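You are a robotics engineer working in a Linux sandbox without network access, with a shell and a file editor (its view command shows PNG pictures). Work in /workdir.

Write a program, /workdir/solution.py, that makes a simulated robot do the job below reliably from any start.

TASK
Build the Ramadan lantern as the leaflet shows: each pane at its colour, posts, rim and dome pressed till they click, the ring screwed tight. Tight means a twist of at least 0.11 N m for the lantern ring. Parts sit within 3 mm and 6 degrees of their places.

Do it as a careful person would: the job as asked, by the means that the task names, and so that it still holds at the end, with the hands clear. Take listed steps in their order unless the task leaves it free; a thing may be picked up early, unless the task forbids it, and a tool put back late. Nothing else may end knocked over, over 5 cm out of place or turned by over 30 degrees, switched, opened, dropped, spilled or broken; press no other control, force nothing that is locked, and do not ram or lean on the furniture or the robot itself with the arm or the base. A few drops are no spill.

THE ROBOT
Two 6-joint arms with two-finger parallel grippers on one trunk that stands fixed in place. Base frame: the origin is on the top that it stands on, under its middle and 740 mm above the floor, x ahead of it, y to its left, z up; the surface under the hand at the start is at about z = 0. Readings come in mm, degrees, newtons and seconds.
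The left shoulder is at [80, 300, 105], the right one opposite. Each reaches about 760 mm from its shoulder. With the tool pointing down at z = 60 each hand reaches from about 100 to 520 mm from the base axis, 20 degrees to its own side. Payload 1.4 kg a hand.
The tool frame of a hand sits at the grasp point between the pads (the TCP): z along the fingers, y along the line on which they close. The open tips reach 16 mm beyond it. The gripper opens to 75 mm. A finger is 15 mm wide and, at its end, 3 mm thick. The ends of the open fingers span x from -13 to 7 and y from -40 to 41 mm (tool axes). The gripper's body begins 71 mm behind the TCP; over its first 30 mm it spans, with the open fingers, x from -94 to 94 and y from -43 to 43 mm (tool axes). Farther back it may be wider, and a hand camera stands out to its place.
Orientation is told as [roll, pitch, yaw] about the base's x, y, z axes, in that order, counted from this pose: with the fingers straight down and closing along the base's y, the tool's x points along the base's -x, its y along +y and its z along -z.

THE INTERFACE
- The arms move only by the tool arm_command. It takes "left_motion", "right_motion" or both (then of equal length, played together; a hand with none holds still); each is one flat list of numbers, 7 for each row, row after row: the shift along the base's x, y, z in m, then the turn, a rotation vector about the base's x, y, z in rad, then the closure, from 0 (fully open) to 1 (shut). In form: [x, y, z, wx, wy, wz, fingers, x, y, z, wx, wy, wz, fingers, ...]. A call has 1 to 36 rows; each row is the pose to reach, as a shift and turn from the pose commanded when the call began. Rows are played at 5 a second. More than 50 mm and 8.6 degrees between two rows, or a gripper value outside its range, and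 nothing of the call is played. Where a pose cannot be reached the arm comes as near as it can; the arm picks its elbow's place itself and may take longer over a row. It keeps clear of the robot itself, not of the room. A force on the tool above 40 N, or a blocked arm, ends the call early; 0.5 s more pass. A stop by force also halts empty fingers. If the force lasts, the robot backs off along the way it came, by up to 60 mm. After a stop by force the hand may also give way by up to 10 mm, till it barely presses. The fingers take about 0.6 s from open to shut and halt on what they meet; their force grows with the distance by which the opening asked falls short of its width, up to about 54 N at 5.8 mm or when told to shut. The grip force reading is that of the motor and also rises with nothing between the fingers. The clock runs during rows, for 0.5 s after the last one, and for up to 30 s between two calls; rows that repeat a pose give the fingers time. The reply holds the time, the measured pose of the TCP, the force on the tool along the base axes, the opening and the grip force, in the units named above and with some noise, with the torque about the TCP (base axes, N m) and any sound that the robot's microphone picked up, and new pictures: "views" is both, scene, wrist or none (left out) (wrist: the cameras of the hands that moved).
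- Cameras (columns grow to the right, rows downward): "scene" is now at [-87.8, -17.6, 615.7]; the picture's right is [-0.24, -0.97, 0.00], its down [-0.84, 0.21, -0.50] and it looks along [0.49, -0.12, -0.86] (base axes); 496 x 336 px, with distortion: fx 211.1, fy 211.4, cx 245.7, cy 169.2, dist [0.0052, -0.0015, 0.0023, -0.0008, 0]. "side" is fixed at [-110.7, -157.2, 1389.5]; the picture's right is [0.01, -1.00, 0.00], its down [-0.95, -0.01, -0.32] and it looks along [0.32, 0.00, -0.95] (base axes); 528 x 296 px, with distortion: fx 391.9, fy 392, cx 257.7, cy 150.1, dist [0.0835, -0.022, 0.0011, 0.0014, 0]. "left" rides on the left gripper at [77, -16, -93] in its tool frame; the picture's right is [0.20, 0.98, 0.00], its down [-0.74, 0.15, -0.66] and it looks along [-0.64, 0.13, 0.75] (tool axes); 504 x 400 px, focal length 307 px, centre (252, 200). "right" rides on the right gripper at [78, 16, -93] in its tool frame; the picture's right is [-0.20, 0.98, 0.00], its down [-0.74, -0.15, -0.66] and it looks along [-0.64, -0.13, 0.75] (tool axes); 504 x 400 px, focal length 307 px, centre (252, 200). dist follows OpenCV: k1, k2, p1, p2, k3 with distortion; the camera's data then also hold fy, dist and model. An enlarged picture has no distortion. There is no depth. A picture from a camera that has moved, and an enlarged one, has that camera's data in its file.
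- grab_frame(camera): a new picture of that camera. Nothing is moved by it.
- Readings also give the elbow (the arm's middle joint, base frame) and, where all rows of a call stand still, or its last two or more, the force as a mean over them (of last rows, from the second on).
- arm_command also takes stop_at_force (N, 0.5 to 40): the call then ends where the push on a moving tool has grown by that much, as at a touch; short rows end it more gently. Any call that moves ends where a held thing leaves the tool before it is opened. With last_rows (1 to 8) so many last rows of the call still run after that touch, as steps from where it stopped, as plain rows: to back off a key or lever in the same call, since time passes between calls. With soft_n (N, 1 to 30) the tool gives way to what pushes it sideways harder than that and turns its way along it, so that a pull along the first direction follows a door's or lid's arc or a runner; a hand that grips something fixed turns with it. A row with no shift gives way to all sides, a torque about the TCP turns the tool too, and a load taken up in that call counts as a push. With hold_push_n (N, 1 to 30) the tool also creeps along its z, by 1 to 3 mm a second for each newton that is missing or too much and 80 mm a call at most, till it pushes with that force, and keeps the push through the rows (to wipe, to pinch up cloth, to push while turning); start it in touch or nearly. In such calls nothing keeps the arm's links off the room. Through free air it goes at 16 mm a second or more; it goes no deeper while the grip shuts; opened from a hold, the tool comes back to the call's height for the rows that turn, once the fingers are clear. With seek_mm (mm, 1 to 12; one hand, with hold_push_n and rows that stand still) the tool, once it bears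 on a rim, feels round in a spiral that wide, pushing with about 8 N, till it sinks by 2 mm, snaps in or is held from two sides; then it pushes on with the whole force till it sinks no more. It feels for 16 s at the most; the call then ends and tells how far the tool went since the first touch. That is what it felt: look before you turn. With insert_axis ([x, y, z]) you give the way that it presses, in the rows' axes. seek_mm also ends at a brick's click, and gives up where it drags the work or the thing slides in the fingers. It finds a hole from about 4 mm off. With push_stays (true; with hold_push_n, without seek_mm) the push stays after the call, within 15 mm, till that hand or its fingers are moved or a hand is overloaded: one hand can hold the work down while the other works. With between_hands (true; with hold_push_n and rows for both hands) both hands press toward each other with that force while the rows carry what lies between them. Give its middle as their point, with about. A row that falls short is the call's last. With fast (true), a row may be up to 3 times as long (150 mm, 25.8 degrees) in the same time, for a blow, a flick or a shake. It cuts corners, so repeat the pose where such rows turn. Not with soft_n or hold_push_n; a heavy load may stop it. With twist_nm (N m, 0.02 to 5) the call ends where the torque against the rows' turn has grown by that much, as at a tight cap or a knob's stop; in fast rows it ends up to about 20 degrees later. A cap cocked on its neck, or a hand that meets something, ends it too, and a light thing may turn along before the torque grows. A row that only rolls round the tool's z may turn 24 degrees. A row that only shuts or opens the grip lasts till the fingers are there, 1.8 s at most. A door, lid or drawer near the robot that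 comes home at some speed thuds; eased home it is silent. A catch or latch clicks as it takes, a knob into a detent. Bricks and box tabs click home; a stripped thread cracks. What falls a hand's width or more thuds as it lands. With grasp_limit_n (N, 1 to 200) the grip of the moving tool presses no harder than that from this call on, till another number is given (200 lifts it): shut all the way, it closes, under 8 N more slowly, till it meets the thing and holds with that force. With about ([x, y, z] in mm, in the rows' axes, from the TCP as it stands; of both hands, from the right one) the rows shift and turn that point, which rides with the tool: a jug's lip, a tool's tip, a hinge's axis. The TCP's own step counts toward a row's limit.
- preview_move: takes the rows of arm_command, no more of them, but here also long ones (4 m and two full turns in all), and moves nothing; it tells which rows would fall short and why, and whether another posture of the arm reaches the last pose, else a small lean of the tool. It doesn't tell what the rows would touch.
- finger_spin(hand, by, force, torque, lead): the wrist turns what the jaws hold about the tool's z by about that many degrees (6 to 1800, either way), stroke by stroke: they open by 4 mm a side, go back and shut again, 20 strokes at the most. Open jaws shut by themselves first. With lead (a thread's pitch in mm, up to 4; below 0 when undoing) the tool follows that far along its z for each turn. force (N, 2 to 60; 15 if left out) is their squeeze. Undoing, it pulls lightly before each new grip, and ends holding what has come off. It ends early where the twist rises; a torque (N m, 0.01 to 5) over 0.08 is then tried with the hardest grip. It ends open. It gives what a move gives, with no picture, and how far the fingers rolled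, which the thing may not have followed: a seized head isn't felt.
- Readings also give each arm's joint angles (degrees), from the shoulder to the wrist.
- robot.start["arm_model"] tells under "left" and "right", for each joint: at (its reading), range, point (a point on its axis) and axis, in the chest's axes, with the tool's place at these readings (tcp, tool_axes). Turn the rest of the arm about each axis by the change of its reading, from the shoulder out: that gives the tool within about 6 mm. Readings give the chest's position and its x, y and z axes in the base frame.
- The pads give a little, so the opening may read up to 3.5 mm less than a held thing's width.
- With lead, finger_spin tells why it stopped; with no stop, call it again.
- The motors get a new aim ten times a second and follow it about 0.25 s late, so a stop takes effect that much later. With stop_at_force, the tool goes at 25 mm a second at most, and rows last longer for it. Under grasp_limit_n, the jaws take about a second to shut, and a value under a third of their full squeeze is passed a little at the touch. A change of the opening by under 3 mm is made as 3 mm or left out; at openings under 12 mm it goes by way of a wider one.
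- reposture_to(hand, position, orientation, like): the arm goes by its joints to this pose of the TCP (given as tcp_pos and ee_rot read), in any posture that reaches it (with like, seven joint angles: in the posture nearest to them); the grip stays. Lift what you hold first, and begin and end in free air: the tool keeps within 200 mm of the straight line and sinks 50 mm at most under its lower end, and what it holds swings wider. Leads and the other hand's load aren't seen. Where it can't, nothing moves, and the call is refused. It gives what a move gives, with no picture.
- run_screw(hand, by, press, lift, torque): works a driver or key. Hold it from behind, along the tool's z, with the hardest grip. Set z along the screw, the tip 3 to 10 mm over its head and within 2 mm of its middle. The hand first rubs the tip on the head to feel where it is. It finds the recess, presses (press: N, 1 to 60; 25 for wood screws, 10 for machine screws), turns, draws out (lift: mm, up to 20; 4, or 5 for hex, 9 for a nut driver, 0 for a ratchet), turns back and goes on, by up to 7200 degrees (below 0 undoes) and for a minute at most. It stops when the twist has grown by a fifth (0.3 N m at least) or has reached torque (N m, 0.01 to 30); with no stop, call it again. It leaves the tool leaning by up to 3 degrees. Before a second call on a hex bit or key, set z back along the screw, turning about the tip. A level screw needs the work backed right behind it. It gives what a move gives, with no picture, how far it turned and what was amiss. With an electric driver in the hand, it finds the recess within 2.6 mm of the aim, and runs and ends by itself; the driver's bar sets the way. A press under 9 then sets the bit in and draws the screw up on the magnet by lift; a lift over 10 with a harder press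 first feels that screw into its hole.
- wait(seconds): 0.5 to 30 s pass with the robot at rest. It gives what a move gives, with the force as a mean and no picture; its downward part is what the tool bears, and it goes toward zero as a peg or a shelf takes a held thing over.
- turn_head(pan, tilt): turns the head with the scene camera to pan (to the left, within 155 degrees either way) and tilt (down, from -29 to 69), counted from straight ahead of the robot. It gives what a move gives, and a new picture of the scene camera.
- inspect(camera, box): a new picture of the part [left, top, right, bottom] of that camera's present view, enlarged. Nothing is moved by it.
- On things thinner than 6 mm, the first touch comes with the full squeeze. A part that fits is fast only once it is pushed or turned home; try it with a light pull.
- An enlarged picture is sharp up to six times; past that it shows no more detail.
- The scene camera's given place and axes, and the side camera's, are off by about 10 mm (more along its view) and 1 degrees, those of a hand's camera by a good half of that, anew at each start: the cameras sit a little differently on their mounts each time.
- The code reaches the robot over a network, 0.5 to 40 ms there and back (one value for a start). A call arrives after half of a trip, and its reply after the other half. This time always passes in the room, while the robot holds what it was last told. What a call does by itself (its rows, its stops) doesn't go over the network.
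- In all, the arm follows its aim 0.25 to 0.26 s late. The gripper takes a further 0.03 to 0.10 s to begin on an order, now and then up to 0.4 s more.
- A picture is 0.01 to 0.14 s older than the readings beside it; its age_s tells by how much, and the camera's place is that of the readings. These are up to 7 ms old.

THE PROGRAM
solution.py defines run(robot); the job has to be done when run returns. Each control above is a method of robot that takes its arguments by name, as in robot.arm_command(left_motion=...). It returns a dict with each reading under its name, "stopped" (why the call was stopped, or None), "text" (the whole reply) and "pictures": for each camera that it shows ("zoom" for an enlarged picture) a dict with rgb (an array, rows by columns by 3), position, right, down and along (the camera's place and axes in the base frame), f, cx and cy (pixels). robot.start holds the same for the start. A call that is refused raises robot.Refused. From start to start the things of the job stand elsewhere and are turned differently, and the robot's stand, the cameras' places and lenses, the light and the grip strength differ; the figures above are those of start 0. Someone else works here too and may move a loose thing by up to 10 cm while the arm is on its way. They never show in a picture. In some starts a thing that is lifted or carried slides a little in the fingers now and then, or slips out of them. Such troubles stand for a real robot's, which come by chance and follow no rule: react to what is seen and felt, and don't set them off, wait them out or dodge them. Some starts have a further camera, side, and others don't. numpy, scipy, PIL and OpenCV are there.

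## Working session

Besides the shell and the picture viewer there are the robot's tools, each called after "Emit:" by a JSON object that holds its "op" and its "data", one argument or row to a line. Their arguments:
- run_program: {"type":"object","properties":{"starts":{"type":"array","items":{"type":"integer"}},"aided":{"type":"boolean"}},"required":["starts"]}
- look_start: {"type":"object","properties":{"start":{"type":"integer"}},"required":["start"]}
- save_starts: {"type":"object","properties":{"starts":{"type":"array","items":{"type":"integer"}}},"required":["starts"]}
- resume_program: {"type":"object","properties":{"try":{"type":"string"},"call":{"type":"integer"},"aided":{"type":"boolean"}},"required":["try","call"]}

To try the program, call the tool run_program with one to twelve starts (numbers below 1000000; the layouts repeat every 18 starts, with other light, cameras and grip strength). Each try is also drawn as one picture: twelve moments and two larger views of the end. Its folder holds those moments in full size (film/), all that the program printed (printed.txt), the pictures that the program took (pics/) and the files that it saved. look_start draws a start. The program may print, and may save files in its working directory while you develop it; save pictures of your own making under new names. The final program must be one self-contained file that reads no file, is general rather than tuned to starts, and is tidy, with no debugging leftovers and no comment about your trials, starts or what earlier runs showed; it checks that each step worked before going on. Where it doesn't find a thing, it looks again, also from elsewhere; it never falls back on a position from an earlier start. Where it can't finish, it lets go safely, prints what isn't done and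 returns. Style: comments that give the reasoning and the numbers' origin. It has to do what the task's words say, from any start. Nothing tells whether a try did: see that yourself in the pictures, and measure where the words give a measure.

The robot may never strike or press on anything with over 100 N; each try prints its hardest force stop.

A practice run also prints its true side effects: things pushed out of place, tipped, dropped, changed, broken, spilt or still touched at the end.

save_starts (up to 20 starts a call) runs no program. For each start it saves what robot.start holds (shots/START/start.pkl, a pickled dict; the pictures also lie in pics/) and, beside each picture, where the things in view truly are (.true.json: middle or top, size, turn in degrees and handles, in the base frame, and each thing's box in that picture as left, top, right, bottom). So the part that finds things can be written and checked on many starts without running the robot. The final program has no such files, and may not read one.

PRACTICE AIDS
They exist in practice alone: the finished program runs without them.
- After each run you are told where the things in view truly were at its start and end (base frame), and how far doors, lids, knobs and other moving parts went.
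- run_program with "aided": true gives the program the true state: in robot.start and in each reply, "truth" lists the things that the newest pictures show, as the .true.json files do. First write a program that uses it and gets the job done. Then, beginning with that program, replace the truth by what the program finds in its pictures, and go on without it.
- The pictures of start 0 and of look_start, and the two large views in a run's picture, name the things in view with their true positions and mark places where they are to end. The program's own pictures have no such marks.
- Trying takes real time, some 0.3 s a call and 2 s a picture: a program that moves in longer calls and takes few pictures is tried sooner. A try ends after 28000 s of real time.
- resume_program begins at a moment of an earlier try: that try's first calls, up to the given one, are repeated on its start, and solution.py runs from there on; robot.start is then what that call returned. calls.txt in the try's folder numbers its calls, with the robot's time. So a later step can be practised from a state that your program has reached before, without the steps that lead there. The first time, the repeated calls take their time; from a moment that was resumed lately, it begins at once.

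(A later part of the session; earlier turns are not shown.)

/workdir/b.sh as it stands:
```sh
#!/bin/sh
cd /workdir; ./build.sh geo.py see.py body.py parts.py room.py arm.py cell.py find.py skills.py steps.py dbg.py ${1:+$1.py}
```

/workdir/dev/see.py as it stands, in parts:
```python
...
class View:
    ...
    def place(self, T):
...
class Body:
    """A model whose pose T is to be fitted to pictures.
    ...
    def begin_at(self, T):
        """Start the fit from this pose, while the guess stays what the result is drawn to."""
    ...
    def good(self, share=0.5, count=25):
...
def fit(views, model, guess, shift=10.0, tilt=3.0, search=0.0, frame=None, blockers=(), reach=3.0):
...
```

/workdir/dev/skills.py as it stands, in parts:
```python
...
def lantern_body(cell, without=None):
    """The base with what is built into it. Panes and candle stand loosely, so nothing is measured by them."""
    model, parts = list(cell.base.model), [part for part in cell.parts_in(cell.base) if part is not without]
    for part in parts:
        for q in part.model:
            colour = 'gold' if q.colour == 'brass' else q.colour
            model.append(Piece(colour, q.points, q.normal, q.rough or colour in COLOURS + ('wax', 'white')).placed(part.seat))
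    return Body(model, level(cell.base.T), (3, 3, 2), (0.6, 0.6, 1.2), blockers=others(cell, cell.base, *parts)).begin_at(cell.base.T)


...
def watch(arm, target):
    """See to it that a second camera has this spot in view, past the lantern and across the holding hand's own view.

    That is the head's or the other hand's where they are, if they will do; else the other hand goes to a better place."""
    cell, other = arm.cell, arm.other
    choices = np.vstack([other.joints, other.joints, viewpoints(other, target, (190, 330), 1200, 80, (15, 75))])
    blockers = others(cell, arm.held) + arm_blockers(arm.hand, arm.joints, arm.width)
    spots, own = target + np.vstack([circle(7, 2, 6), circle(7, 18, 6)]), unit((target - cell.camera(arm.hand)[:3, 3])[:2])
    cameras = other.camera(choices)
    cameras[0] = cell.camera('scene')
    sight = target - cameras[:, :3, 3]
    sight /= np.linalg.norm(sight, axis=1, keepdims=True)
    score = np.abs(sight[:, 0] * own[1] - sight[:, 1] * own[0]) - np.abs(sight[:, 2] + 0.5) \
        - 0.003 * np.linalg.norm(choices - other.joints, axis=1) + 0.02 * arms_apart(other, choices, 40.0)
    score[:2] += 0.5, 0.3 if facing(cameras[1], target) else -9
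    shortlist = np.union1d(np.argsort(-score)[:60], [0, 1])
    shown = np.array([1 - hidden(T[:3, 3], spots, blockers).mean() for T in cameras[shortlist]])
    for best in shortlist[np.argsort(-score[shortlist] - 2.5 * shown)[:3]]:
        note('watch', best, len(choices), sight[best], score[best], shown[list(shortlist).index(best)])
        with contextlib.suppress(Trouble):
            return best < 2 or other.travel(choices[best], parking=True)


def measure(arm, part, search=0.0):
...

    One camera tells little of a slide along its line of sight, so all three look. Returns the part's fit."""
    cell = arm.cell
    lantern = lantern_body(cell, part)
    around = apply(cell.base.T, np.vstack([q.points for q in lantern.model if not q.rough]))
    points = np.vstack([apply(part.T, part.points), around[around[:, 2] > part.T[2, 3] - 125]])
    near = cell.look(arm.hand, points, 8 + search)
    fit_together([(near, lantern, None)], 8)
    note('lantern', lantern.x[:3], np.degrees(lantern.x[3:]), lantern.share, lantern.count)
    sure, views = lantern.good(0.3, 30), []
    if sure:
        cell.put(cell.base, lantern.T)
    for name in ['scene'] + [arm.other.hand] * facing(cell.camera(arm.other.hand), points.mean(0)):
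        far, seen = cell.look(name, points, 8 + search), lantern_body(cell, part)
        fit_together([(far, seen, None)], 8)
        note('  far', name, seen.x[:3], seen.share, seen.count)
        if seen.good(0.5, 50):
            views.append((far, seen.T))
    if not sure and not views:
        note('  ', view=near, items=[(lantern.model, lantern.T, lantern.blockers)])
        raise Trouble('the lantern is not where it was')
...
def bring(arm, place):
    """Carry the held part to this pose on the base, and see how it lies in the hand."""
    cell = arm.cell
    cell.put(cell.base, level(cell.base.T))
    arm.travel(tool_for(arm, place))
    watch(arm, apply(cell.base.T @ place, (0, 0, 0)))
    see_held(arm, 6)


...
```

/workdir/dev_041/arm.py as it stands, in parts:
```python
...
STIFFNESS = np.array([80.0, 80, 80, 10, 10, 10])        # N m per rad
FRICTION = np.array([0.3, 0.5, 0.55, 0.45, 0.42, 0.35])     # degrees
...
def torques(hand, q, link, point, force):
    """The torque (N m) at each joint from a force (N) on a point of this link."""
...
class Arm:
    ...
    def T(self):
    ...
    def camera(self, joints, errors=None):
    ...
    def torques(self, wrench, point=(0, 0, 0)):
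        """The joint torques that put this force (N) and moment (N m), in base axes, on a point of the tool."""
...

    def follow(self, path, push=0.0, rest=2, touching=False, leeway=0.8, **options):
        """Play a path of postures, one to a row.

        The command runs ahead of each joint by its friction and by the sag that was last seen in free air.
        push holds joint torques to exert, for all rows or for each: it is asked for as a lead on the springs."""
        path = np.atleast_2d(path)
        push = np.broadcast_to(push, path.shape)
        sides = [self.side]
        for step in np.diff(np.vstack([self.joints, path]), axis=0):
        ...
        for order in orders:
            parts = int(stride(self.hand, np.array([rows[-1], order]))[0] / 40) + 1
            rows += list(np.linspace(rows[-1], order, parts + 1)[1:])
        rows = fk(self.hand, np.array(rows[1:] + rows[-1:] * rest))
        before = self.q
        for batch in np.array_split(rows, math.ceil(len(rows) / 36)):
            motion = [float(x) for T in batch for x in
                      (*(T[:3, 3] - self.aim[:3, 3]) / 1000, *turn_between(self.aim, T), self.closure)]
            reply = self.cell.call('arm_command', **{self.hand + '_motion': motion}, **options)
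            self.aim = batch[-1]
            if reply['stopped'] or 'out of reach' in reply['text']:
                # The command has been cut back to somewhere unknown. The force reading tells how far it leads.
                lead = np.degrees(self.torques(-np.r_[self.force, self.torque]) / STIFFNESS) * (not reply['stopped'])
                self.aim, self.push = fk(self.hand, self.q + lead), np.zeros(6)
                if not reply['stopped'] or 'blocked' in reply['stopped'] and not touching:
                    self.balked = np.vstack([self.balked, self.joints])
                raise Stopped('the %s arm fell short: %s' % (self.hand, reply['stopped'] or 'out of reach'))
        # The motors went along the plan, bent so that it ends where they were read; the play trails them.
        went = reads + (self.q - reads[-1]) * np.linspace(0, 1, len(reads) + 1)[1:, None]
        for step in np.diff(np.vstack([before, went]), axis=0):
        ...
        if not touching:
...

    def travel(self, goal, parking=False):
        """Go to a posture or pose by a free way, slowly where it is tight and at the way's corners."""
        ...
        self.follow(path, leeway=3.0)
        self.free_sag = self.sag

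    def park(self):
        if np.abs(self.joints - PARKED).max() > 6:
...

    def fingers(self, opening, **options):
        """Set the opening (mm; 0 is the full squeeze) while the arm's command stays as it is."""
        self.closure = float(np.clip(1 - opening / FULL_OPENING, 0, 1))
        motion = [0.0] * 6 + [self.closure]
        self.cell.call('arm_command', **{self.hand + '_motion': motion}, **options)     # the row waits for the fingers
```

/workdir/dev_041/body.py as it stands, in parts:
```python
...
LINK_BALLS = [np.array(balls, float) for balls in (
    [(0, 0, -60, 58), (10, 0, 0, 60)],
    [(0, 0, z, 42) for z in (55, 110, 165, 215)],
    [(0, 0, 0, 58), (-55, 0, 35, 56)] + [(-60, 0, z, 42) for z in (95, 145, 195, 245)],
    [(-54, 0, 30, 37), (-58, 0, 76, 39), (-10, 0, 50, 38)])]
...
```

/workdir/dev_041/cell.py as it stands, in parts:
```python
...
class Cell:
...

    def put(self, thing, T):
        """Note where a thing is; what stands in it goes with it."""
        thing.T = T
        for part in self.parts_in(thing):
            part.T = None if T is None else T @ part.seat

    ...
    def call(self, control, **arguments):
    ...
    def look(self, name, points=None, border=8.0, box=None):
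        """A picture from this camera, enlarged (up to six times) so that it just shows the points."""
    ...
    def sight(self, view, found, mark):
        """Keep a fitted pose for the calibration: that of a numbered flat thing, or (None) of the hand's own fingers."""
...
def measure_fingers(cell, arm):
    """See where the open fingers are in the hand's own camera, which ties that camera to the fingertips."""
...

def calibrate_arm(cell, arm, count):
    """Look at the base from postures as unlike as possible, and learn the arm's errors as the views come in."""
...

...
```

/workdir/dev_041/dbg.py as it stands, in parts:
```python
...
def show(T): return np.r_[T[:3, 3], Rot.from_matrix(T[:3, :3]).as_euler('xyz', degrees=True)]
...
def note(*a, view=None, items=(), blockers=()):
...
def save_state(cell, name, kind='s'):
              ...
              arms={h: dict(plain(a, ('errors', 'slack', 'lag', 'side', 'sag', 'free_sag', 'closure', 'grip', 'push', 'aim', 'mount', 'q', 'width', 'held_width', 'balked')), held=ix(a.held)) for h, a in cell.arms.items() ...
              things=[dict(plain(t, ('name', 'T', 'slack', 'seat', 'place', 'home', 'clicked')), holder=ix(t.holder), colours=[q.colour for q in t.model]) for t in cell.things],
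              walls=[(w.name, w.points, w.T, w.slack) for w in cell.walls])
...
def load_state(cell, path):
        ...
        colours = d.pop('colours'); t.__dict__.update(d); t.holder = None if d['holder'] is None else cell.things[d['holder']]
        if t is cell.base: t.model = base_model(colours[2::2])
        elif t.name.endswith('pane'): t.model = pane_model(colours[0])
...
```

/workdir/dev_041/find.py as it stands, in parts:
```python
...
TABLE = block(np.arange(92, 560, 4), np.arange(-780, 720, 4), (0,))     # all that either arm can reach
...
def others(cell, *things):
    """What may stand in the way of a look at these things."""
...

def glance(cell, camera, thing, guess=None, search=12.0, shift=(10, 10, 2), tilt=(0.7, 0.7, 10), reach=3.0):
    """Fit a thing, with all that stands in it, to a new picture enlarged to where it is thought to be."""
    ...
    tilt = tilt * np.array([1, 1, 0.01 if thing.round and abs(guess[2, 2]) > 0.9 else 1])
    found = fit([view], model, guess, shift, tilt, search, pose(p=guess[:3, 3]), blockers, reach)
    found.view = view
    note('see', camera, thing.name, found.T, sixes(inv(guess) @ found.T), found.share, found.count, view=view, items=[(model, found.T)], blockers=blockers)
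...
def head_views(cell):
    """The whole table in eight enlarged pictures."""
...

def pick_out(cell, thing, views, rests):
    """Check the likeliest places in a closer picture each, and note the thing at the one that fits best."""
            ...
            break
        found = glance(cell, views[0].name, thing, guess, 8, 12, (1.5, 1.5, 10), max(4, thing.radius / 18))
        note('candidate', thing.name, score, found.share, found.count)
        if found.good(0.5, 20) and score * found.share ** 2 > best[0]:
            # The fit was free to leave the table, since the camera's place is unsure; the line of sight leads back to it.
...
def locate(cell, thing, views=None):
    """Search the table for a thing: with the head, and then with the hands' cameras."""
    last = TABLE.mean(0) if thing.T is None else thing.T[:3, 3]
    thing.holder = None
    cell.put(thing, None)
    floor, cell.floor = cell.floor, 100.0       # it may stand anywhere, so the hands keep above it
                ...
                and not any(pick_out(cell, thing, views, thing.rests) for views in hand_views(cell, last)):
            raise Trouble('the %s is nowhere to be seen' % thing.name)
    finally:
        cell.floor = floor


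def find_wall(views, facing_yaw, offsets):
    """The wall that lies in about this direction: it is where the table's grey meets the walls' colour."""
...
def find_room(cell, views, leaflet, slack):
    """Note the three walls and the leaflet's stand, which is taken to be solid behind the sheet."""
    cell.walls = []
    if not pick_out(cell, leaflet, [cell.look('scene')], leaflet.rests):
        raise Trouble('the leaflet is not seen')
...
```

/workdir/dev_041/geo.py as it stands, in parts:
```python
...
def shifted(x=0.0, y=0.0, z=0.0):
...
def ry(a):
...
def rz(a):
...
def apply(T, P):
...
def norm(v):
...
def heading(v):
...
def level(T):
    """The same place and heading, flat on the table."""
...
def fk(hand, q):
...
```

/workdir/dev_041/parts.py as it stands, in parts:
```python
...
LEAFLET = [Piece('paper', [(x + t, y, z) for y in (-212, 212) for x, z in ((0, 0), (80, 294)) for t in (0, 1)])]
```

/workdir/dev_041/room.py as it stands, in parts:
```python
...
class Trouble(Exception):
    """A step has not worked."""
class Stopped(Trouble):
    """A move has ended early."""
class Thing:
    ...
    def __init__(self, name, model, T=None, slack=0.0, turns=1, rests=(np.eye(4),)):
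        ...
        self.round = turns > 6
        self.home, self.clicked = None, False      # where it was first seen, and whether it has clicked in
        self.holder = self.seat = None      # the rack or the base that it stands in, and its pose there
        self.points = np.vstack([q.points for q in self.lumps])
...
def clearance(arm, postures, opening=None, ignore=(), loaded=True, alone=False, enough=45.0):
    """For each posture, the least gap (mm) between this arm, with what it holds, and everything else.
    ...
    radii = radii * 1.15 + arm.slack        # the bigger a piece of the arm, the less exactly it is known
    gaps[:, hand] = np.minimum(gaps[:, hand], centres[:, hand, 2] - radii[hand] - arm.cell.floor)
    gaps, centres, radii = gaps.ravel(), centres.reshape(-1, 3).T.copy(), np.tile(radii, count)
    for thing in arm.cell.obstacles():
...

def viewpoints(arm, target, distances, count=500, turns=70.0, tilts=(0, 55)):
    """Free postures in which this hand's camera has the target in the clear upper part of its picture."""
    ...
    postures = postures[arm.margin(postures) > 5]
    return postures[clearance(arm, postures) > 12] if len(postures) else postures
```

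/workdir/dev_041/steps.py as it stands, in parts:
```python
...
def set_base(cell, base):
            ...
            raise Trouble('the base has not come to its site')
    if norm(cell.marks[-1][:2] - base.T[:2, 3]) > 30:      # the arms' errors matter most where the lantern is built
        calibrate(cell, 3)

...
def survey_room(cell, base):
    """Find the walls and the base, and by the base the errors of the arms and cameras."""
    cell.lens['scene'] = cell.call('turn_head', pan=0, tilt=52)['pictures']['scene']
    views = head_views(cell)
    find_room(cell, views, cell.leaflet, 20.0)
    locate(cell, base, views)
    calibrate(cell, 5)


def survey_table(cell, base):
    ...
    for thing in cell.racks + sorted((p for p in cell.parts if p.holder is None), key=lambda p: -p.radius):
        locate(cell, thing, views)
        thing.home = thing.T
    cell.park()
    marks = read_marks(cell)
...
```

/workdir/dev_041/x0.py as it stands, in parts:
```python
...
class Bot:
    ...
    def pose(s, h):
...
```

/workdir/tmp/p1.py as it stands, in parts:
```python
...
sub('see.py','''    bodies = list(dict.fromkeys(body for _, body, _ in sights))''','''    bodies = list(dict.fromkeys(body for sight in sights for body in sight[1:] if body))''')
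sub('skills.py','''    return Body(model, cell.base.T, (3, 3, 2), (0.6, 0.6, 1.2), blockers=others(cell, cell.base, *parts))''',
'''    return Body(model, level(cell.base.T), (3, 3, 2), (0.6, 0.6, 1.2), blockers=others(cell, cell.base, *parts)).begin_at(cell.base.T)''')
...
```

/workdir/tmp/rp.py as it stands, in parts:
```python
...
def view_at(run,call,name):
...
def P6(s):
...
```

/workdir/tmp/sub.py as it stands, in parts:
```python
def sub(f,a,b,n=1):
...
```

View /workdir/tmp/a.png

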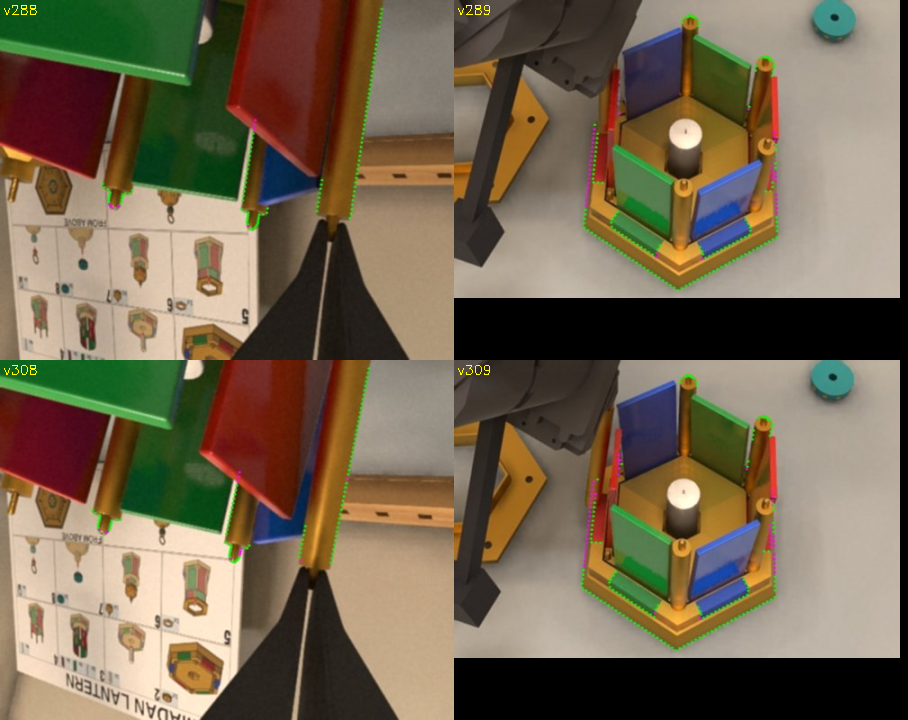

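```bash
cd /workdir && cat > tmp/p2.py <<'E'
import sys; sys.path.insert(0,'tmp')
from sub import sub
# anchor
sub('room.py','''        self.home, self.clicked = None, False      # where it was first seen, and whether it has clicked in
''','''        self.home = self.anchor = None      # its pose before the robot moved it, and the last one that was sure
        self.clicked = False
''')
sub('cell.py','''    def put(self, thing, T):
        """Note where a thing is; what stands in it goes with it."""
        thing.T = T
''','''    def put(self, thing, T, sure=True):
        """Note where a thing is; what stands in it goes with it."""
        thing.T, thing.anchor = T, T if sure else thing.anchor
''')
sub('skills.py','''    return Body(model, level(cell.base.T), (3, 3, 2), (0.6, 0.6, 1.2), blockers=others(cell, cell.base, *parts)).begin_at(cell.base.T)''',
'''    # Were each fit drawn to the last one, what the pictures leave open would drift from look to look.
    body = Body(model, level(cell.base.anchor), (3, 3, 2), (0.6, 0.6, 1.2), blockers=others(cell, cell.base, *parts))
    return body.begin_at(cell.base.T)''')
sub('skills.py','''    if sure:
        cell.put(cell.base, lantern.T)
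''','''    if sure:
        cell.put(cell.base, lantern.T, np.trace(lantern.cov[:2, :2]) < 1.0)
''')
sub('skills.py','''    cell.put(cell.base, lantern.T)
    for v in [near]''','''    cell.put(cell.base, lantern.T, False)
    for v in [near]''')
sub('skills.py',"lantern.share, lantern.count)\n    sure","lantern.share, lantern.count, np.trace(lantern.cov[:2, :2]))\n    sure")
sub('skills.py',"    cell.put(cell.base, level(cell.base.T))\n","    cell.put(cell.base, level(cell.base.anchor))\n")
sub('dbg.py',"'place', 'home', 'clicked'","'place', 'home', 'anchor', 'clicked'")
sub('dbg.py',"        if t is cell.base: t.model","        if 'anchor' not in d: t.anchor = t.T\n        if t is cell.base: t.model")
# clearance
sub('room.py','''    gaps[:, hand] = np.minimum(gaps[:, hand], centres[:, hand, 2] - radii[hand] - arm.cell.floor)
''','''    radii[:len(LINK_BALLS[0])] = -1e3       # the shoulder stays where it is in any case
    # Where the thing to be taken is seen below the table, the arm's heights are off by that much.
    floor = min([arm.cell.floor] + [apply(t.T, t.points)[:, 2].min() for t in ignore if t.T is not None and t is not arm.held])
    gaps[:, hand] = np.minimum(gaps[:, hand], centres[:, hand, 2] - radii[hand] - floor)
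''')
sub('room.py','''def viewpoints(arm, target, distances, count=500, turns=70.0, tilts=(0, 55)):''','''def viewpoints(arm, target, distances, count=500, turns=70.0, tilts=(0, 55), alone=True):''')
sub('room.py','''    return postures[clearance(arm, postures) > 12] if len(postures) else postures
''','''    room = clearance(arm, postures, alone=alone) if len(postures) else np.zeros(0)
    return postures[room > np.clip(0.6 * room.max(initial=0), 2, 12)]
''')
sub('skills.py',"1200, 80, (15, 75))])","1200, 80, (15, 75), False)])")
# aim
sub('arm.py','''            reply = self.cell.call('arm_command', **{self.hand + '_motion': motion}, **options)
            self.aim = batch[-1]
            if reply['stopped'] or 'out of reach' in reply['text']:
                # The command has been cut back to somewhere unknown. The force reading tells how far it leads.
                lead = np.degrees(self.torques(-np.r_[self.force, self.torque]) / STIFFNESS) * (not reply['stopped'])
                self.aim, self.push = fk(self.hand, self.q + lead), np.zeros(6)
                if not reply['stopped'] or 'blocked' in reply['stopped'] and not touching:
                    self.balked = np.vstack([self.balked, self.joints])
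                raise Stopped('the %s arm fell short: %s' % (self.hand, reply['stopped'] or 'out of reach'))
''','''            self.aim = batch[-1]
            why = self.command(motion, **options)
            if why:
                if why == 'out of reach' or 'blocked' in why and not touching:
                    self.balked = np.vstack([self.balked, self.joints])
                raise Stopped('the %s arm fell short: %s' % (self.hand, why))
''')
sub('arm.py','''    def follow(self, path''','''    def command(self, motion, **options):
        """Send rows to the arm. Returns None, or why they fell short."""
        reply = self.cell.call('arm_command', **{self.hand + '_motion': motion}, **options)
        if reply['stopped'] or 'out of reach' in reply['text']:
            # The command has been cut back to somewhere unknown. The force reading tells how far it leads.
            lead = np.degrees(self.torques(-np.r_[self.force, self.torque]) / STIFFNESS) * (not reply['stopped'])
            self.aim, self.push = fk(self.hand, self.q + lead), np.zeros(6)
            return reply['stopped'] or 'out of reach'

    def follow(self, path''')
sub('arm.py','''        self.free_sag = self.sag

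''','''        # Any more than that much sag means that the robot has shifted its command.
        self.aim, self.free_sag = fk(self.hand, self.q + FRICTION * self.side + self.sag), self.sag

''')
sub('arm.py','''        motion = [0.0] * 6 + [self.closure]
        self.cell.call('arm_command', **{self.hand + '_motion': motion}, **options)     # the row waits for the fingers
''','''        self.command([0.0] * 6 + [self.closure])        # such a row waits for the fingers
''')
sub('arm.py',"def fingers(self, opening, **options):","def fingers(self, opening):")
# calibration on several things
s=open('dev/cell.py').read(); i=s.index('def calibrate_arm')
s=s[:i]+'''def sight_mark(cell, view, thing, guess, doubt):
    """Fit the newest mark's thing to a picture, and calibrate afresh with it. Tells whether it was seen."""
    blockers = others(cell, thing)
    found = fit([view], thing.model, guess, doubt, doubt / 7, doubt, blockers=blockers, reach=7)
    found = fit([view], thing.model, found.T, 10, 3, blockers=blockers)
    if found.good(0.55, 60):
        cell.sight(view, found, len(cell.marks) - 1)
        cell.calibrate()
        cell.put(thing, shifted(*cell.marks[-1][:2]) @ rz(cell.marks[-1][2]))
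    note('calib', view.name, thing.name, found.T, found.share, found.count, cell.marks[-1], view=view, items=[(thing.model, found.T)], blockers=blockers)
    return found.good(0.55, 60)


def calibrate_arm(cell, arm, thing, count):
    """Look at a thing from postures as unlike as possible, and learn the arm's errors as the views come in."""
    visited, seen, fresh, fingers = [arm.joints], 0, arm.slack > 0, False
    arm.closure = 0.0
    for _ in range(2 * count):
        choices = viewpoints(arm, apply(thing.T, thing.middle), (115 + thing.radius, 325 + thing.radius))
        if seen >= count or not len(choices):
            break
        unlike = cdist(choices, visited).min(1)
        visited.append(choices[np.argmax(unlike) if seen else np.argmin(np.abs(unlike - 30))])
        with contextlib.suppress(Trouble):
            arm.travel(visited[-1])
            fingers = fingers or not fresh or measure_fingers(cell, arm)
            doubt = 45.0 if fresh and seen < 3 else 20.0
            seen += sight_mark(cell, cell.look(arm.hand, apply(thing.T, thing.points), doubt), thing, thing.T, doubt)
    if fresh and (seen < 3 or not fingers):
        raise Trouble('the %s hand cannot be calibrated' % arm.hand)
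    arm.slack = 0.0


def calibrate(cell, thing, count):
    """Have all three cameras look at a thing that stands flat on the table, each hand's up to so many times."""
    cell.park()
    cell.marks.append(np.r_[thing.T[:2, 3], heading(thing.T[:, 0])])
    try:
        if sight_mark(cell, cell.look('scene', apply(thing.T, thing.points), 30), thing, thing.T, 20.0):
            for arm in cell.arms.values():
                calibrate_arm(cell, arm, thing, count)
        elif thing is cell.base:
            raise Trouble('the base is not where it was')
    except Trouble:
        # The thing may have been moved between two views, which would spoil the sums.
        cell.marks.pop()
        cell.sightings = [s for s in cell.sightings if s[-1] != len(cell.marks)]
        raise
    note('calibrated', np.array(cell.calibrate()), cell.head_error, cell.left.errors[:6], cell.right.errors[:6])
'''
open('dev/cell.py','w').write(s)
sub('steps.py','''    if norm(cell.marks[-1][:2] - base.T[:2, 3]) > 30:      # the arms' errors matter most where the lantern is built
        calibrate(cell, 3)''','''    if cdist(np.array(cell.marks)[:, :2], base.T[None, :2, 3]).min() > 30:
        calibrate(cell, base, 3)        # the arms' errors matter most where the lantern is built''')
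sub('steps.py','''    """Find the walls and the base, and by the base the errors of the arms and cameras."""''','''    """Find the walls and the base, and the errors of the arms and cameras by that and by things far from it."""''')
sub('steps.py','''    calibrate(cell, 5)
''','''    calibrate(cell, base, 4)
    for thing in cell.racks + [part for part in cell.parts if part.step is set_dome]:
        for view in views:
            view.place(cell.camera('scene'))
        cell.park()
        find_room(cell, views, cell.leaflet, 15.0)
        if pick_out(cell, thing, views, thing.rests[:1]):
            calibrate(cell, thing, 2)
''')
sub('steps.py','''        locate(cell, thing, views)
        thing.home = thing.T
''','''        locate(cell, thing, views)
''')
sub('find.py','''    last = TABLE.mean(0) if thing.T is None else thing.T[:3, 3]
    thing.holder = None
''','''    before, last = thing.T, TABLE.mean(0) if thing.T is None else thing.T[:3, 3]
    thing.holder = None
''')
sub('find.py','''            raise Trouble('the %s is nowhere to be seen' % thing.name)
    finally:
        cell.floor = floor
''','''            raise Trouble('the %s is nowhere to be seen' % thing.name)
    finally:
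        cell.floor = floor
        if thing.T is None and thing not in cell.parts:     # something so big is more likely hidden than gone
            cell.put(thing, before)
''')
E
python3 tmp/p2.py; grep -n "def find_room" -A14 dev/find.py | head -3; sed -n 1,60p dev/sim.py | cut -c1-200 | head -70
```

```text
189:def find_room(cell, views, leaflet, slack):
190-    """Note the three walls and the leaflet's stand, which is taken to be solid behind the sheet."""
191-    cell.walls = []
# Offline stand-in for the robot: kinematic arms with friction, flat-shaded pictures, crude contacts.
# usage: sim.py layout [seed] [key=value ...]
import sys, os, pickle, time
sys.path.insert(0, '/workdir')
src = open(os.environ.get('SOL', '/workdir/solution.py')).read()
exec(compile(src, 'solution.py', 'exec'))
RGB = dict(gold=(190, 137, 50), brass=(170, 122, 45), wood=(175, 127, 77), red=(190, 52, 45), green=(55, 135, 62), blue=(62, 92, 190), teal=(65, 128, 117),
           wax=(200, 177, 145), white=(235, 225, 205), paper=(185, 167, 146), gap=(40, 35, 30), bore=(25, 25, 22), dark=(38, 36, 34), wall=(160, 138, 115), table=(146, 140, 133), arm=(170, 165, 160))
def polys(q):
    if not hasattr(q, '_p'):
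        if q.normal is not None: fs = [(q.normal, q.points + 0.15 * q.normal)]
        else: fs = [(e[:3], q.points[np.abs(q.points @ e[:3] + e[3]) < 0.02]) for e in np.unique(q.faces.round(3), axis=0)] if False else [(e[:3], q.points[np.abs(q.points @ e[:3] + e[3]) < 0.03]) for
        q._p = []
        for n, P in fs:
            if len(P) < 3: continue
            a = unit(P[0] - P.mean(0)); b = np.cross(n, a); q._p.append((n, P[np.argsort(np.arctan2((P - P.mean(0)) @ b, (P - P.mean(0)) @ a))]))
    return q._p
def render(T, f, c, size, items, rng):
    S = 2; W, H = size[0] * S, size[1] * S; f = f * S; c = (np.array(c) + 0.5) * S - 0.5
    zb = np.zeros((H, W), np.float32); im = np.zeros((H, W, 3), np.uint8); back = inv(T)
    gx, gy = ((np.arange(W) - c[0]) / f).astype(np.float32), ((np.arange(H) - c[1]) / f).astype(np.float32)
    light = back[:3, :3] @ unit((-0.4, 0.2, 1))
    for model, M in items:
        M = back @ M
        for q in model:
            P = apply(M, q.points)
            if P[:, 2].max() < 10: continue
            if P[:, 2].min() > 10:
                uv = c + f * P[:, :2] / P[:, 2:]
                if (uv.max(0) < 0).any() or uv[:, 0].min() > W or uv[:, 1].min() > H: continue
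            name = (q.colour or 'arm').split()[0]
            for n, P in polys(q):
                n, P = M[:3, :3] @ n, apply(M, P); d = n @ P[0]
                if d > -1e-3: continue
                if P[:, 2].min() < 10:
                    out = []
                    for a, b in zip(P, np.roll(P, -1, 0)):
                        if a[2] >= 10: out.append(a)
                        if (a[2] >= 10) != (b[2] >= 10): out.append(a + (b - a) * (10 - a[2]) / (b[2] - a[2]))
                    if len(out) < 3: continue
                    P = np.array(out)
                uv = c + f * P[:, :2] / P[:, 2:]
                lo, hi = np.clip(np.floor(uv.min(0)), 0, (W, H)).astype(int), np.clip(np.ceil(uv.max(0)) + 1, 0, (W, H)).astype(int)
                if (hi <= lo).any(): continue
                ring = np.roll(uv, -1, 0) - uv; sgn = np.sign(np.sum(uv[:, 0] * ring[:, 1] - uv[:, 1] * ring[:, 0])); ring = (ring * sgn).astype(np.float32)
                px, py = np.arange(lo[0], hi[0], dtype=np.float32), np.arange(lo[1], hi[1], dtype=np.float32)[:, None]
                m = np.ones((len(py), len(px)), bool)
                for p, e in zip(uv.astype(np.float32), ring): m &= e[0] * (py - p[1]) >= e[1] * (px - p[0]) - 1e-2
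                iz = (np.float32(n[0] / d) * gx[lo[0]:hi[0]] + np.float32(n[2] / d)) + np.float32(n[1] / d) * gy[lo[1]:hi[1], None]
                z = zb[lo[1]:hi[1], lo[0]:hi[0]]; m &= iz > z; z[m] = iz[m]
                im[lo[1]:hi[1], lo[0]:hi[0]][m] = np.clip(np.array(RGB[name]) * (1 if name in ('table', 'wall', 'paper') else 0.68 + 0.35 * max(n @ light, -0.3)), 0, 255)
    im = cv2.resize(im, tuple(size), interpolation=cv2.INTER_AREA)
    return np.clip(im + rng.normal(0, 1.5, im.shape), 0, 255).astype(np.uint8)
class Refused(Exception): pass
class Robot:
    Refused = Refused
    def __init__(s, layout, seed, opt):
        s.rng = rng = np.random.default_rng(seed); s.opt = opt; L = pickle.load(open('/workdir/tmp/layouts.pkl', 'rb'))[layout]
        s.start = st = pickle.load(open(f'/workdir/shots/{layout}/start.pkl', 'rb')); st.pop('truth', None); st['text'] = ''
        s.w = w = Cell(s); furnish(w); s.t = 0.0; s.head = camera_pose(st['pictures']['scene']); s.head_err = small(rng.normal(0, [5, 5, 9, .5, .5, .5]))
```

```bash
cd /workdir && python3 tmp/e3.py 041 post | cut -c1-150; python3 tmp/e3.py 041 pane | cut -c1-150; grep -n "leaflet" runs/041_start67/log.txt | cut -c1-170
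```

```text
start56 l50 wS1.0 p1 r0 12N | r20 wS0.6 p1 r2 12N | r20 wH1.0 p3 r2 12N | r25 wH1.0 p1 r1 12N | r25 wH1.0 p1 r2 12N | l20 wS1.0 p1 r0 12N
start62 l50 wH1.0 p1 r0 12N | r20 wS1.0 p1 r0 12N | r25 wH1.0 p1 r1 12N | r25 wS1.0 p1 r0 12N | l20 wS0.5 p1 r0 12N | l20 wS1.0 p1 r2 12N
start64 l42 wH1.0 p2 r0 12N | r20 wS1.0 p1 r0 12N | r20 wH1.0 p5 r6 12N | l20 wS0.9 p1 r0 12N | l20 wS0.5 p1 r0  FAIL | +- wS0.5 p1 r0 12N | l20 wS1.0
start65 l50 wH1.0 p1 r0 4N | r20 w- p0 r0  FAIL | +r20 wH1.0 p1 r0 4N | r20 wS1.0 p1 r0 12N | r25 wH1.0 p1 r0 12N | r25 wH1.0 p1 r1 4N | l20 w- p0 r0 
start66 r15 wS0.9 p1 r0 12N | r20 wS1.0 p1 r1 12N | r20 wH1.0 p1 r0 4N | r25 wS1.0 p2 r0 12N | l20 wS0.5 p1 r0  FAIL | +- wH0.5 p1 r0 12N FAIL | +- w-
start67 l50 wH1.0 p1 r2 12N | l42 wH1.0 p1 r0 4N | l42 wH1.0 p1 r0 4N | r42 wS1.0 p1 r0 12N | l42 wS0.2 p5 r2  FAIL | +- wH0.3 p5 r0  FAIL | +- wH1.0 
start68 l50 wH1.0 p4 r3 12N | r20 wS0.4 p1 r0 12N | r20 wH1.0 p1 r0 12N | r20 wS1.0 p1 r2 12N | l25 wS0.5 p1 r0 12N | r25 wS1.0 p3 r2 12N
start56 l30 wS1.0 p1 r0  | l25 wH1.0 p1 r0  | l30 wS1.0 p1 r2  | l30 wH1.0 p1 r0  | l30 wS1.0 p1 r0  | l30 wH0.3 p1 r0 
start62 l25 wH1.0 p1 r0  | l25 wS1.0 p1 r0  | l25 wH1.0 p1 r0  | l25 wS1.0 p1 r0  | l25 wS1.0 p3 r4  | l25 wS0.7 p5 r10  FAIL | +- wH0.5 p1 r0 
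start64 l25 wH1.0 p1 r0  | l25 wS1.0 p1 r0  | l15 wH1.0 p1 r0  | l15 wS1.0 p1 r0  | l15 wH1.0 p1 r0  | l15 wS0.7 p2 r2 
start65 l25 wH1.0 p1 r0  | l20 wH1.0 p1 r0  | l20 wS1.0 p1 r0  | l20 wH1.0 p1 r0  | l20 wS1.0 p1 r0  | l20 wS1.0 p3 r0 
start66 l25 wH1.0 p1 r2  | l40 wS1.0 p1 r2  | l25 wH1.0 p1 r0  | l25 wS1.0 p1 r0  | l40 wS1.0 p1 r0  | l30 wH0.5 p1 r1 
start67 l25 wS1.0 p3 r0  | l25 wS1.0 p1 r0  | l15 wS0.9 p1 r0  | l15 wS1.0 p2 r0  | l15 wH1.0 p1 r0  | l20 wS0.8 p4 r4 
start68 l30 wH1.0 p1 r0  | l35 wS1.0 p1 r0  | l25 wH1.0 p1 r0  | l25 wS1.0 p1 r0  | l35 wS1.0 p1 r0  | l25 wH0.5 p1 r0 
2:c15 see scene leaflet [382.9 -343.8 -18.2 0.5 -2 0.4] [15.3 -7.5 -18.2 0.5 -2 -0.2] 0.47 117 #1@15
3:c15 candidate leaflet 0.39 0.47 117 
4:c16 see scene leaflet [520.1 -791.1 1 0 -1 42.] [-4 -0.2 1 0 -1 -2.] 0.27 25 #2@16
5:c16 candidate leaflet 0.27 0.27 25 
6:c17 see scene leaflet [420.5 -575.6 3.2 -0.1 1.7 41.8] [-7 0.9 3.2 -0.1 1.7 -1.1] 0.17 19 #3@17
7:c17 candidate leaflet 0.23 0.17 19 
8:c17 TROUBLE base the leaflet is not seen find_room:1403 < survey_room:2296 < guarded:2437 
12:c37 see scene leaflet [386.5 -345.9 -23.1 0.5 -0.8 0.2] [18.9 -9.7 -23.1 0.5 -0.8 -0.4] 0.55 135 #5@37
13:c37 candidate leaflet 0.39 0.55 135 
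14:c38 see scene leaflet [519.9 -791.3 1.1 0 -1 41.9] [-4.3 -0.2 1.1 0 -1 -2.1] 0.29 27 #6@38
15:c38 candidate leaflet 0.27 0.29 27 
16:c39 see scene leaflet [420.7 -575.4 2 -0 1.6 41.6] [-6.7 1 2 -0 1.6 -1.2] 0.18 20 #7@39
17:c39 candidate leaflet 0.23 0.18 20 
40:c75 see scene leaflet [395.4 -361 -9 -0.8 -1.7 -0.3] [11.9 -9.1 -9 -0.8 -1.7 -0.2] 0.71 154 #20@75
41:c75 candidate leaflet 0.41 0.71 154 
42:c76 see scene leaflet [518.6 -799.6 1 0 -3.5 43.8] [-5.5 0 1 0 -3.5 0.3] 0.54 50 #21@76
43:c76 candidate leaflet 0.27 0.54 50 
44:c77 see scene leaflet [406.7 -676.3 7 0.7 -1.3 41.9] [2.8 -3.9 7 0.7 -1.3 -0.4] 0.37 40 #22@77
45:c77 candidate leaflet 0.22 0.37 40 
```

```bash
cd /workdir; for r in runs/041_start*; do echo -n "${r: -2}: "; grep "see scene leaflet" $r/log.txt | awk '{print $7,$(NF-2),$(NF-1)}' | awk '$3>60' | tr '\n' '|'; echo; done; cd runs/041_start67; python3 ../../tmp/m.py /workdir/tmp/a.png 2 1.1 v001.jpg v020.jpg
```

```text
55: -18.1 0.74 150|-2.5 0.37 74|-15.1 0.73 147|-2.3 0.49 99|-15.4 0.74 149|-2.6 0.50 100|-23.3 0.69 142|-2.3 0.50 100|-24.2 0.71 147|-2.7 0.51 101|
56: -5.4 1.00 207|-0.1 1.00 206|-0 0.99 200|
58: -5.7 1.00 204|-5.7 1.00 205|-5.7 1.00 204|-5.7 1.00 204|-5.7 1.00 204|
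59: 6.3 1.00 197|6.2 1.00 197|6.2 1.00 196|6.3 1.00 196|6.2 1.00 195|
61: -20.3 1.00 205|-20.3 0.99 203|-20.3 0.99 202|-20.4 0.99 201|-20.3 0.99 202|
62: 2.3 1.00 214|-1.2 0.98 219|
64: -15.6 0.98 215|0.4 1.00 224|0.6 1.00 219|
65: -6.3 1.00 207|-0.7 1.00 204|
66: -1.2 1.00 217|-0.6 0.99 216|
67: -18.2 0.47 117|-23.1 0.55 135|-9 0.71 154|
68: -3.5 1.00 200|-2 0.97 195|
70: -1.1 1.00 202|-1.1 1.00 202|-1.1 1.00 203|-1.1 1.00 201|-1.1 1.00 201|
```

View /workdir/tmp/a.png

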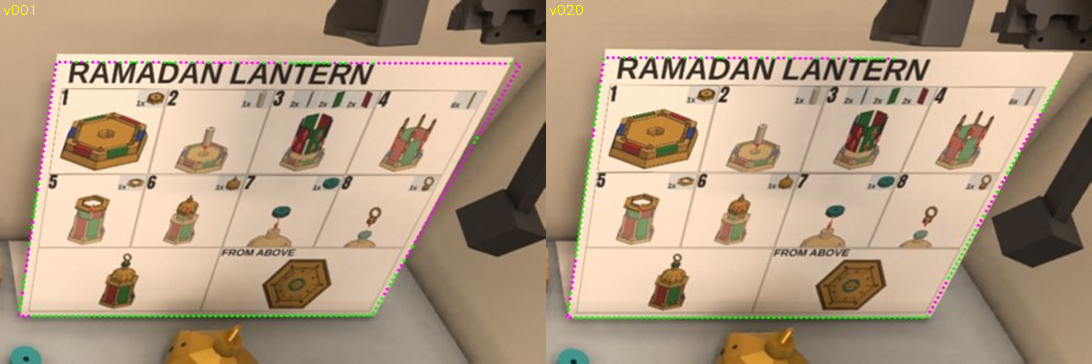

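```bash
cd /workdir; ./b.sh; cat > tmp/l1.py <<'E'
exec(open('/workdir/tmp/rp.py').read())
for run,call,g in (('041_start67',75,'383.5 -352 0 0 0 0'),('041_start67',15,'367.6 -336 0 0 0 0')):
    v=view_at(run,call,'scene'); G=P6(g)
    for dx in (0,-10,10):
      for lean in (0,-4):
        f=fit([v],LEAFLET,shifted(dx)@G@ry(lean),12,(1.5,1.5,10),8,pose(p=G[:3,3]),[],12)
        print(call,dx,lean,show(f.T).round(1),round(f.share,2),f.count)
    for reach in (4,6):
        f=fit([v],LEAFLET,G,12,(1.5,1.5,10),8,pose(p=G[:3,3]),[],reach); print(' reach',reach,show(f.T).round(1),round(f.share,2),f.count)
E
python3 tmp/l1.py; grep -h "see scene leaflet" runs/041_start55/log.txt | head -1;  grep -o "[^;]*leaflet[^;]*" runs/041_start67/printed.txt | head -3; grep -n "'paper'" dev/see.py
```

```text
75 0 0 [ 387.7 -358.1    1.4   -0.3   -0.3    0.2] 0.75 191
75 0 -4 [ 387.7 -358.     1.3   -0.3   -0.4    0.2] 0.75 192
75 -10 0 [ 387.6 -358.1    1.4   -0.3   -0.3    0.2] 0.75 192
75 -10 -4 [ 395.2 -360.4   -8.8   -0.6   -1.9   -0.2] 0.65 164
75 10 0 [ 387.8 -358.2    1.3   -0.4   -0.3    0.2] 0.74 190
75 10 -4 [ 387.8 -358.1    1.3   -0.3   -0.4    0.2] 0.75 191
 reach 4 [ 388.  -358.3    0.9   -0.4   -0.3    0.1] 0.75 193
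 reach 6 [ 387.9 -358.3    1.1   -0.4   -0.3    0.1] 0.77 196
15 0 0 [ 363.1 -334.4   10.1    4.     2.7    3.2] 0.4 103
15 0 -4 [ 379.1 -339.8  -12.8    1.    -3.5    0.8] 0.46 116
15 -10 0 [ 382.3 -343.1  -17.3    0.6   -2.3    0.5] 0.47 118
15 -10 -4 [ 379.  -340.1  -12.7    1.    -3.4    0.8] 0.46 114
15 10 0 [ 368.8 -336.1    2.2    2.8    3.3    2.3] 0.44 111
15 10 -4 [ 379.9 -340.8  -13.8    0.9   -3.2    0.7] 0.47 118
 reach 4 [ 367.2 -331.     4.1   -0.9    0.1   -0.6] 0.32 84
 reach 6 [ 367.2 -330.9    4.1   -0.9    0.1   -0.6] 0.33 86
c15 see scene leaflet [441.8 -479.3 -18.1 -0.8 -0.6 -1.7] [18.1 -15.1 -18.1 -0.8 -0.5 -2.4] 0.74 150 #1@15
base: the leaflet is not seen
82:    'paper': lambda u, v, l: ramp(u + v, 0.03, 0.1) * ramp(-u - v, -0.21, -0.14),
```

```bash
cd /workdir; cat > tmp/p3.py <<'E'
import sys; sys.path.insert(0,'tmp')
from sub import sub
sub('find.py',"tilt=(0.7, 0.7, 10), reach=3.0):","tilt=(0.7, 0.7, 10), reaches=(3,)):")
sub('find.py','''    found = fit([view], model, guess, shift, tilt, search, pose(p=guess[:3, 3]), blockers, reach)
''','''    found = max((fit([view], model, guess, shift, tilt, search, pose(p=guess[:3, 3]), blockers, reach) for reach in reaches),
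                key=lambda body: body.count)
''')
sub('find.py',"def pick_out(cell, thing, views, rests):","def pick_out(cell, thing, views, rests, share=0.5):")
sub('find.py',"(1.5, 1.5, 10), max(4, thing.radius / 18))","(1.5, 1.5, 10), np.arange(4, 5 + thing.radius / 25, 4))")
sub('find.py',"if found.good(0.5, 20) and","if found.good(share, 20) and")
sub('find.py','''    if not pick_out(cell, leaflet, [cell.look('scene')], leaflet.rests):''','''    if not pick_out(cell, leaflet, [cell.look('scene')], leaflet.rests, 0.3):       # in warm light it is as pale as the wall''')
sub('steps.py','''    for thing in cell.racks + [part for part in cell.parts if part.step is set_dome]:
        for view in views:
            view.place(cell.camera('scene'))
        cell.park()
        find_room(cell, views, cell.leaflet, 15.0)
''','''    views = head_views(cell)
    find_room(cell, views, cell.leaflet, 15.0)
    for thing in cell.racks + [part for part in cell.parts if part.step is set_dome]:
        cell.park()
''')
E
python3 tmp/p3.py; python3 tmp/seg.py 041_start62 pane 5 34 | cut -c1-175 | tail -29
```

```text
c344 lifted 3.00 
c345 watch 0 107 [0.45 0.09 -0.89] 0.94 0.75 
c348 held 0.85 68 rel [-43.9 -26.6 50.7 0.2 -0.3 119.9]  TRUE(rad,tan,z) [ 2.1  1.9 33. ]
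c352 held 0.79 62 rel [-42.7 -24.2 36.9 0.4 5.7 120.6]  TRUE(rad,tan,z) [ 0.2 -5.1 19. ]
c354 hover 3.80 [0.05 0.28 0.74 -0.04 -0.02 0.02] 
c357 held 0.74 57 rel [-42.3 -27.8 36.2 0.1 6.1 119.9]  TRUE(rad,tan,z) [ 2.1 -2.1 18. ]
c359 hover 4.58 [1.67 -1.29 0.68 -0.3 -0.29 0.02] 
c362 held 0.74 54 rel [-39.8 -25.6 35.3 -0 6.2 120.2]  TRUE(rad,tan,z) [-0.9 -1.2 16. ]
c364 hover 1.64 [0.15 -0.23 -0.8 0.02 0.13 0.01] 
c365 peck [0 0.] 1.61 [0.15 -0.56 -1.6 -0.07 0.03 -0.05] [1.2 -1 2.4]  TRUE(rad,tan,z) [ 1.1 -1.1 12. ]
c366 rub 1.60 1.29 [0.87 -0.62 -1.34 0.14 -0.48 -0.11] [0.3 -2.4 2.]  TRUE(rad,tan,z) [ 1.1 -1.1 12. ]
c367 rub 3.20 1.20 [1.13 -0.54 -1.31 0.01 -0.59 -0.28] [0.3 -0.8 1.7]  TRUE(rad,tan,z) [ 0.1 -1.1 12. ]
c372 held 0.81 56 rel [-40.4 -26.9 37.4 -0.1 5.9 119.9]  TRUE(rad,tan,z) [ 0.1 -0.1 18. ]
c374 hover 2.39 [0.12 -0.35 -0.82 0.03 -0.01 -0.01] 
c375 peck [0 0.] 1.23 [0.66 -0.03 -1.26 -0.2 0.01 0.13] [0.6 -1.3 2.9]  TRUE(rad,tan,z) [ 1.1 -1.1 12. ]
c376 rub 1.60 1.12 [0.77 -0.33 -1.24 -0.34 -0.38 -0.13] [-0.2 -1.8 3.1]  TRUE(rad,tan,z) [ 1.1 -1.1 12. ]
c377 rub 3.20 1.32 [1.33 -0.25 -1.21 -0.1 -0.09 0.07] [0.6 -1.7 2.5]  TRUE(rad,tan,z) [ 1.1 -1.1 12. ]
c382 held 0.77 54 rel [-40.4 -26.5 36.8 0.3 6 120.3]  TRUE(rad,tan,z) [ 0.1 -0.1 17. ]
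c384 hover 2.72 [0.84 -0.31 0.09 -0.25 -0.26 0.21] 
c385 peck [2.5 0.] 0.67 [-0.46 -1.05 -0.7 0.1 -0.3 -0.32] [2.2 0.7 4.6]  TRUE(rad,tan,z) [ 0.1 -0.1 12. ]
c386 rub 1.60 0.42 [0.28 -0.59 -0.66 0.09 -0.43 -0.43] [0.2 -0.3 2.7]  TRUE(rad,tan,z) [ 0.1 -0.1 12. ]
c387 rub 3.20 0.30 [0.93 -0.12 -0.51 0.22 -0.81 -0.59] [0.5 -1 4.1]  TRUE(rad,tan,z) [ 0.1 -0.1 12. ]
c392 held 0.78 58 rel [-41.3 -27 34.8 0.2 6.4 119.5]  TRUE(rad,tan,z) [ 1.1 -1.1 15. ]
c394 hover 2.40 [-1.64 0.6 -1.58 0.12 0.44 0.1] 
c395 peck [-1.2 2.2] 0.87 [1.38 -0.26 -0.75 -0.38 0.08 0.01] [1.7 -0.7 2.7]  TRUE(rad,tan,z) [ 1.1 -2.1 12. ]
c396 rub 1.60 0.40 [1.97 -0.29 -0.39 -0.28 -0.54 -0.35] [-0.4 0.1 2.2]  TRUE(rad,tan,z) [ 1.1 -2.1 12. ]
c397 rub 3.20 2.25 [4.9 -0.4 -2.2 0.1 -0.9 -0.4] [-0.2 -0.9 0.9]  TRUE(rad,tan,z) [ 0.2 -4.1 10. ]
c399 lowered [1.3 -1 3.6 -0.4 -0.5 -0.4] [0.5 0.9 5.6]  TRUE(rad,tan,z) [-2.9 -0.2  0. ]
```

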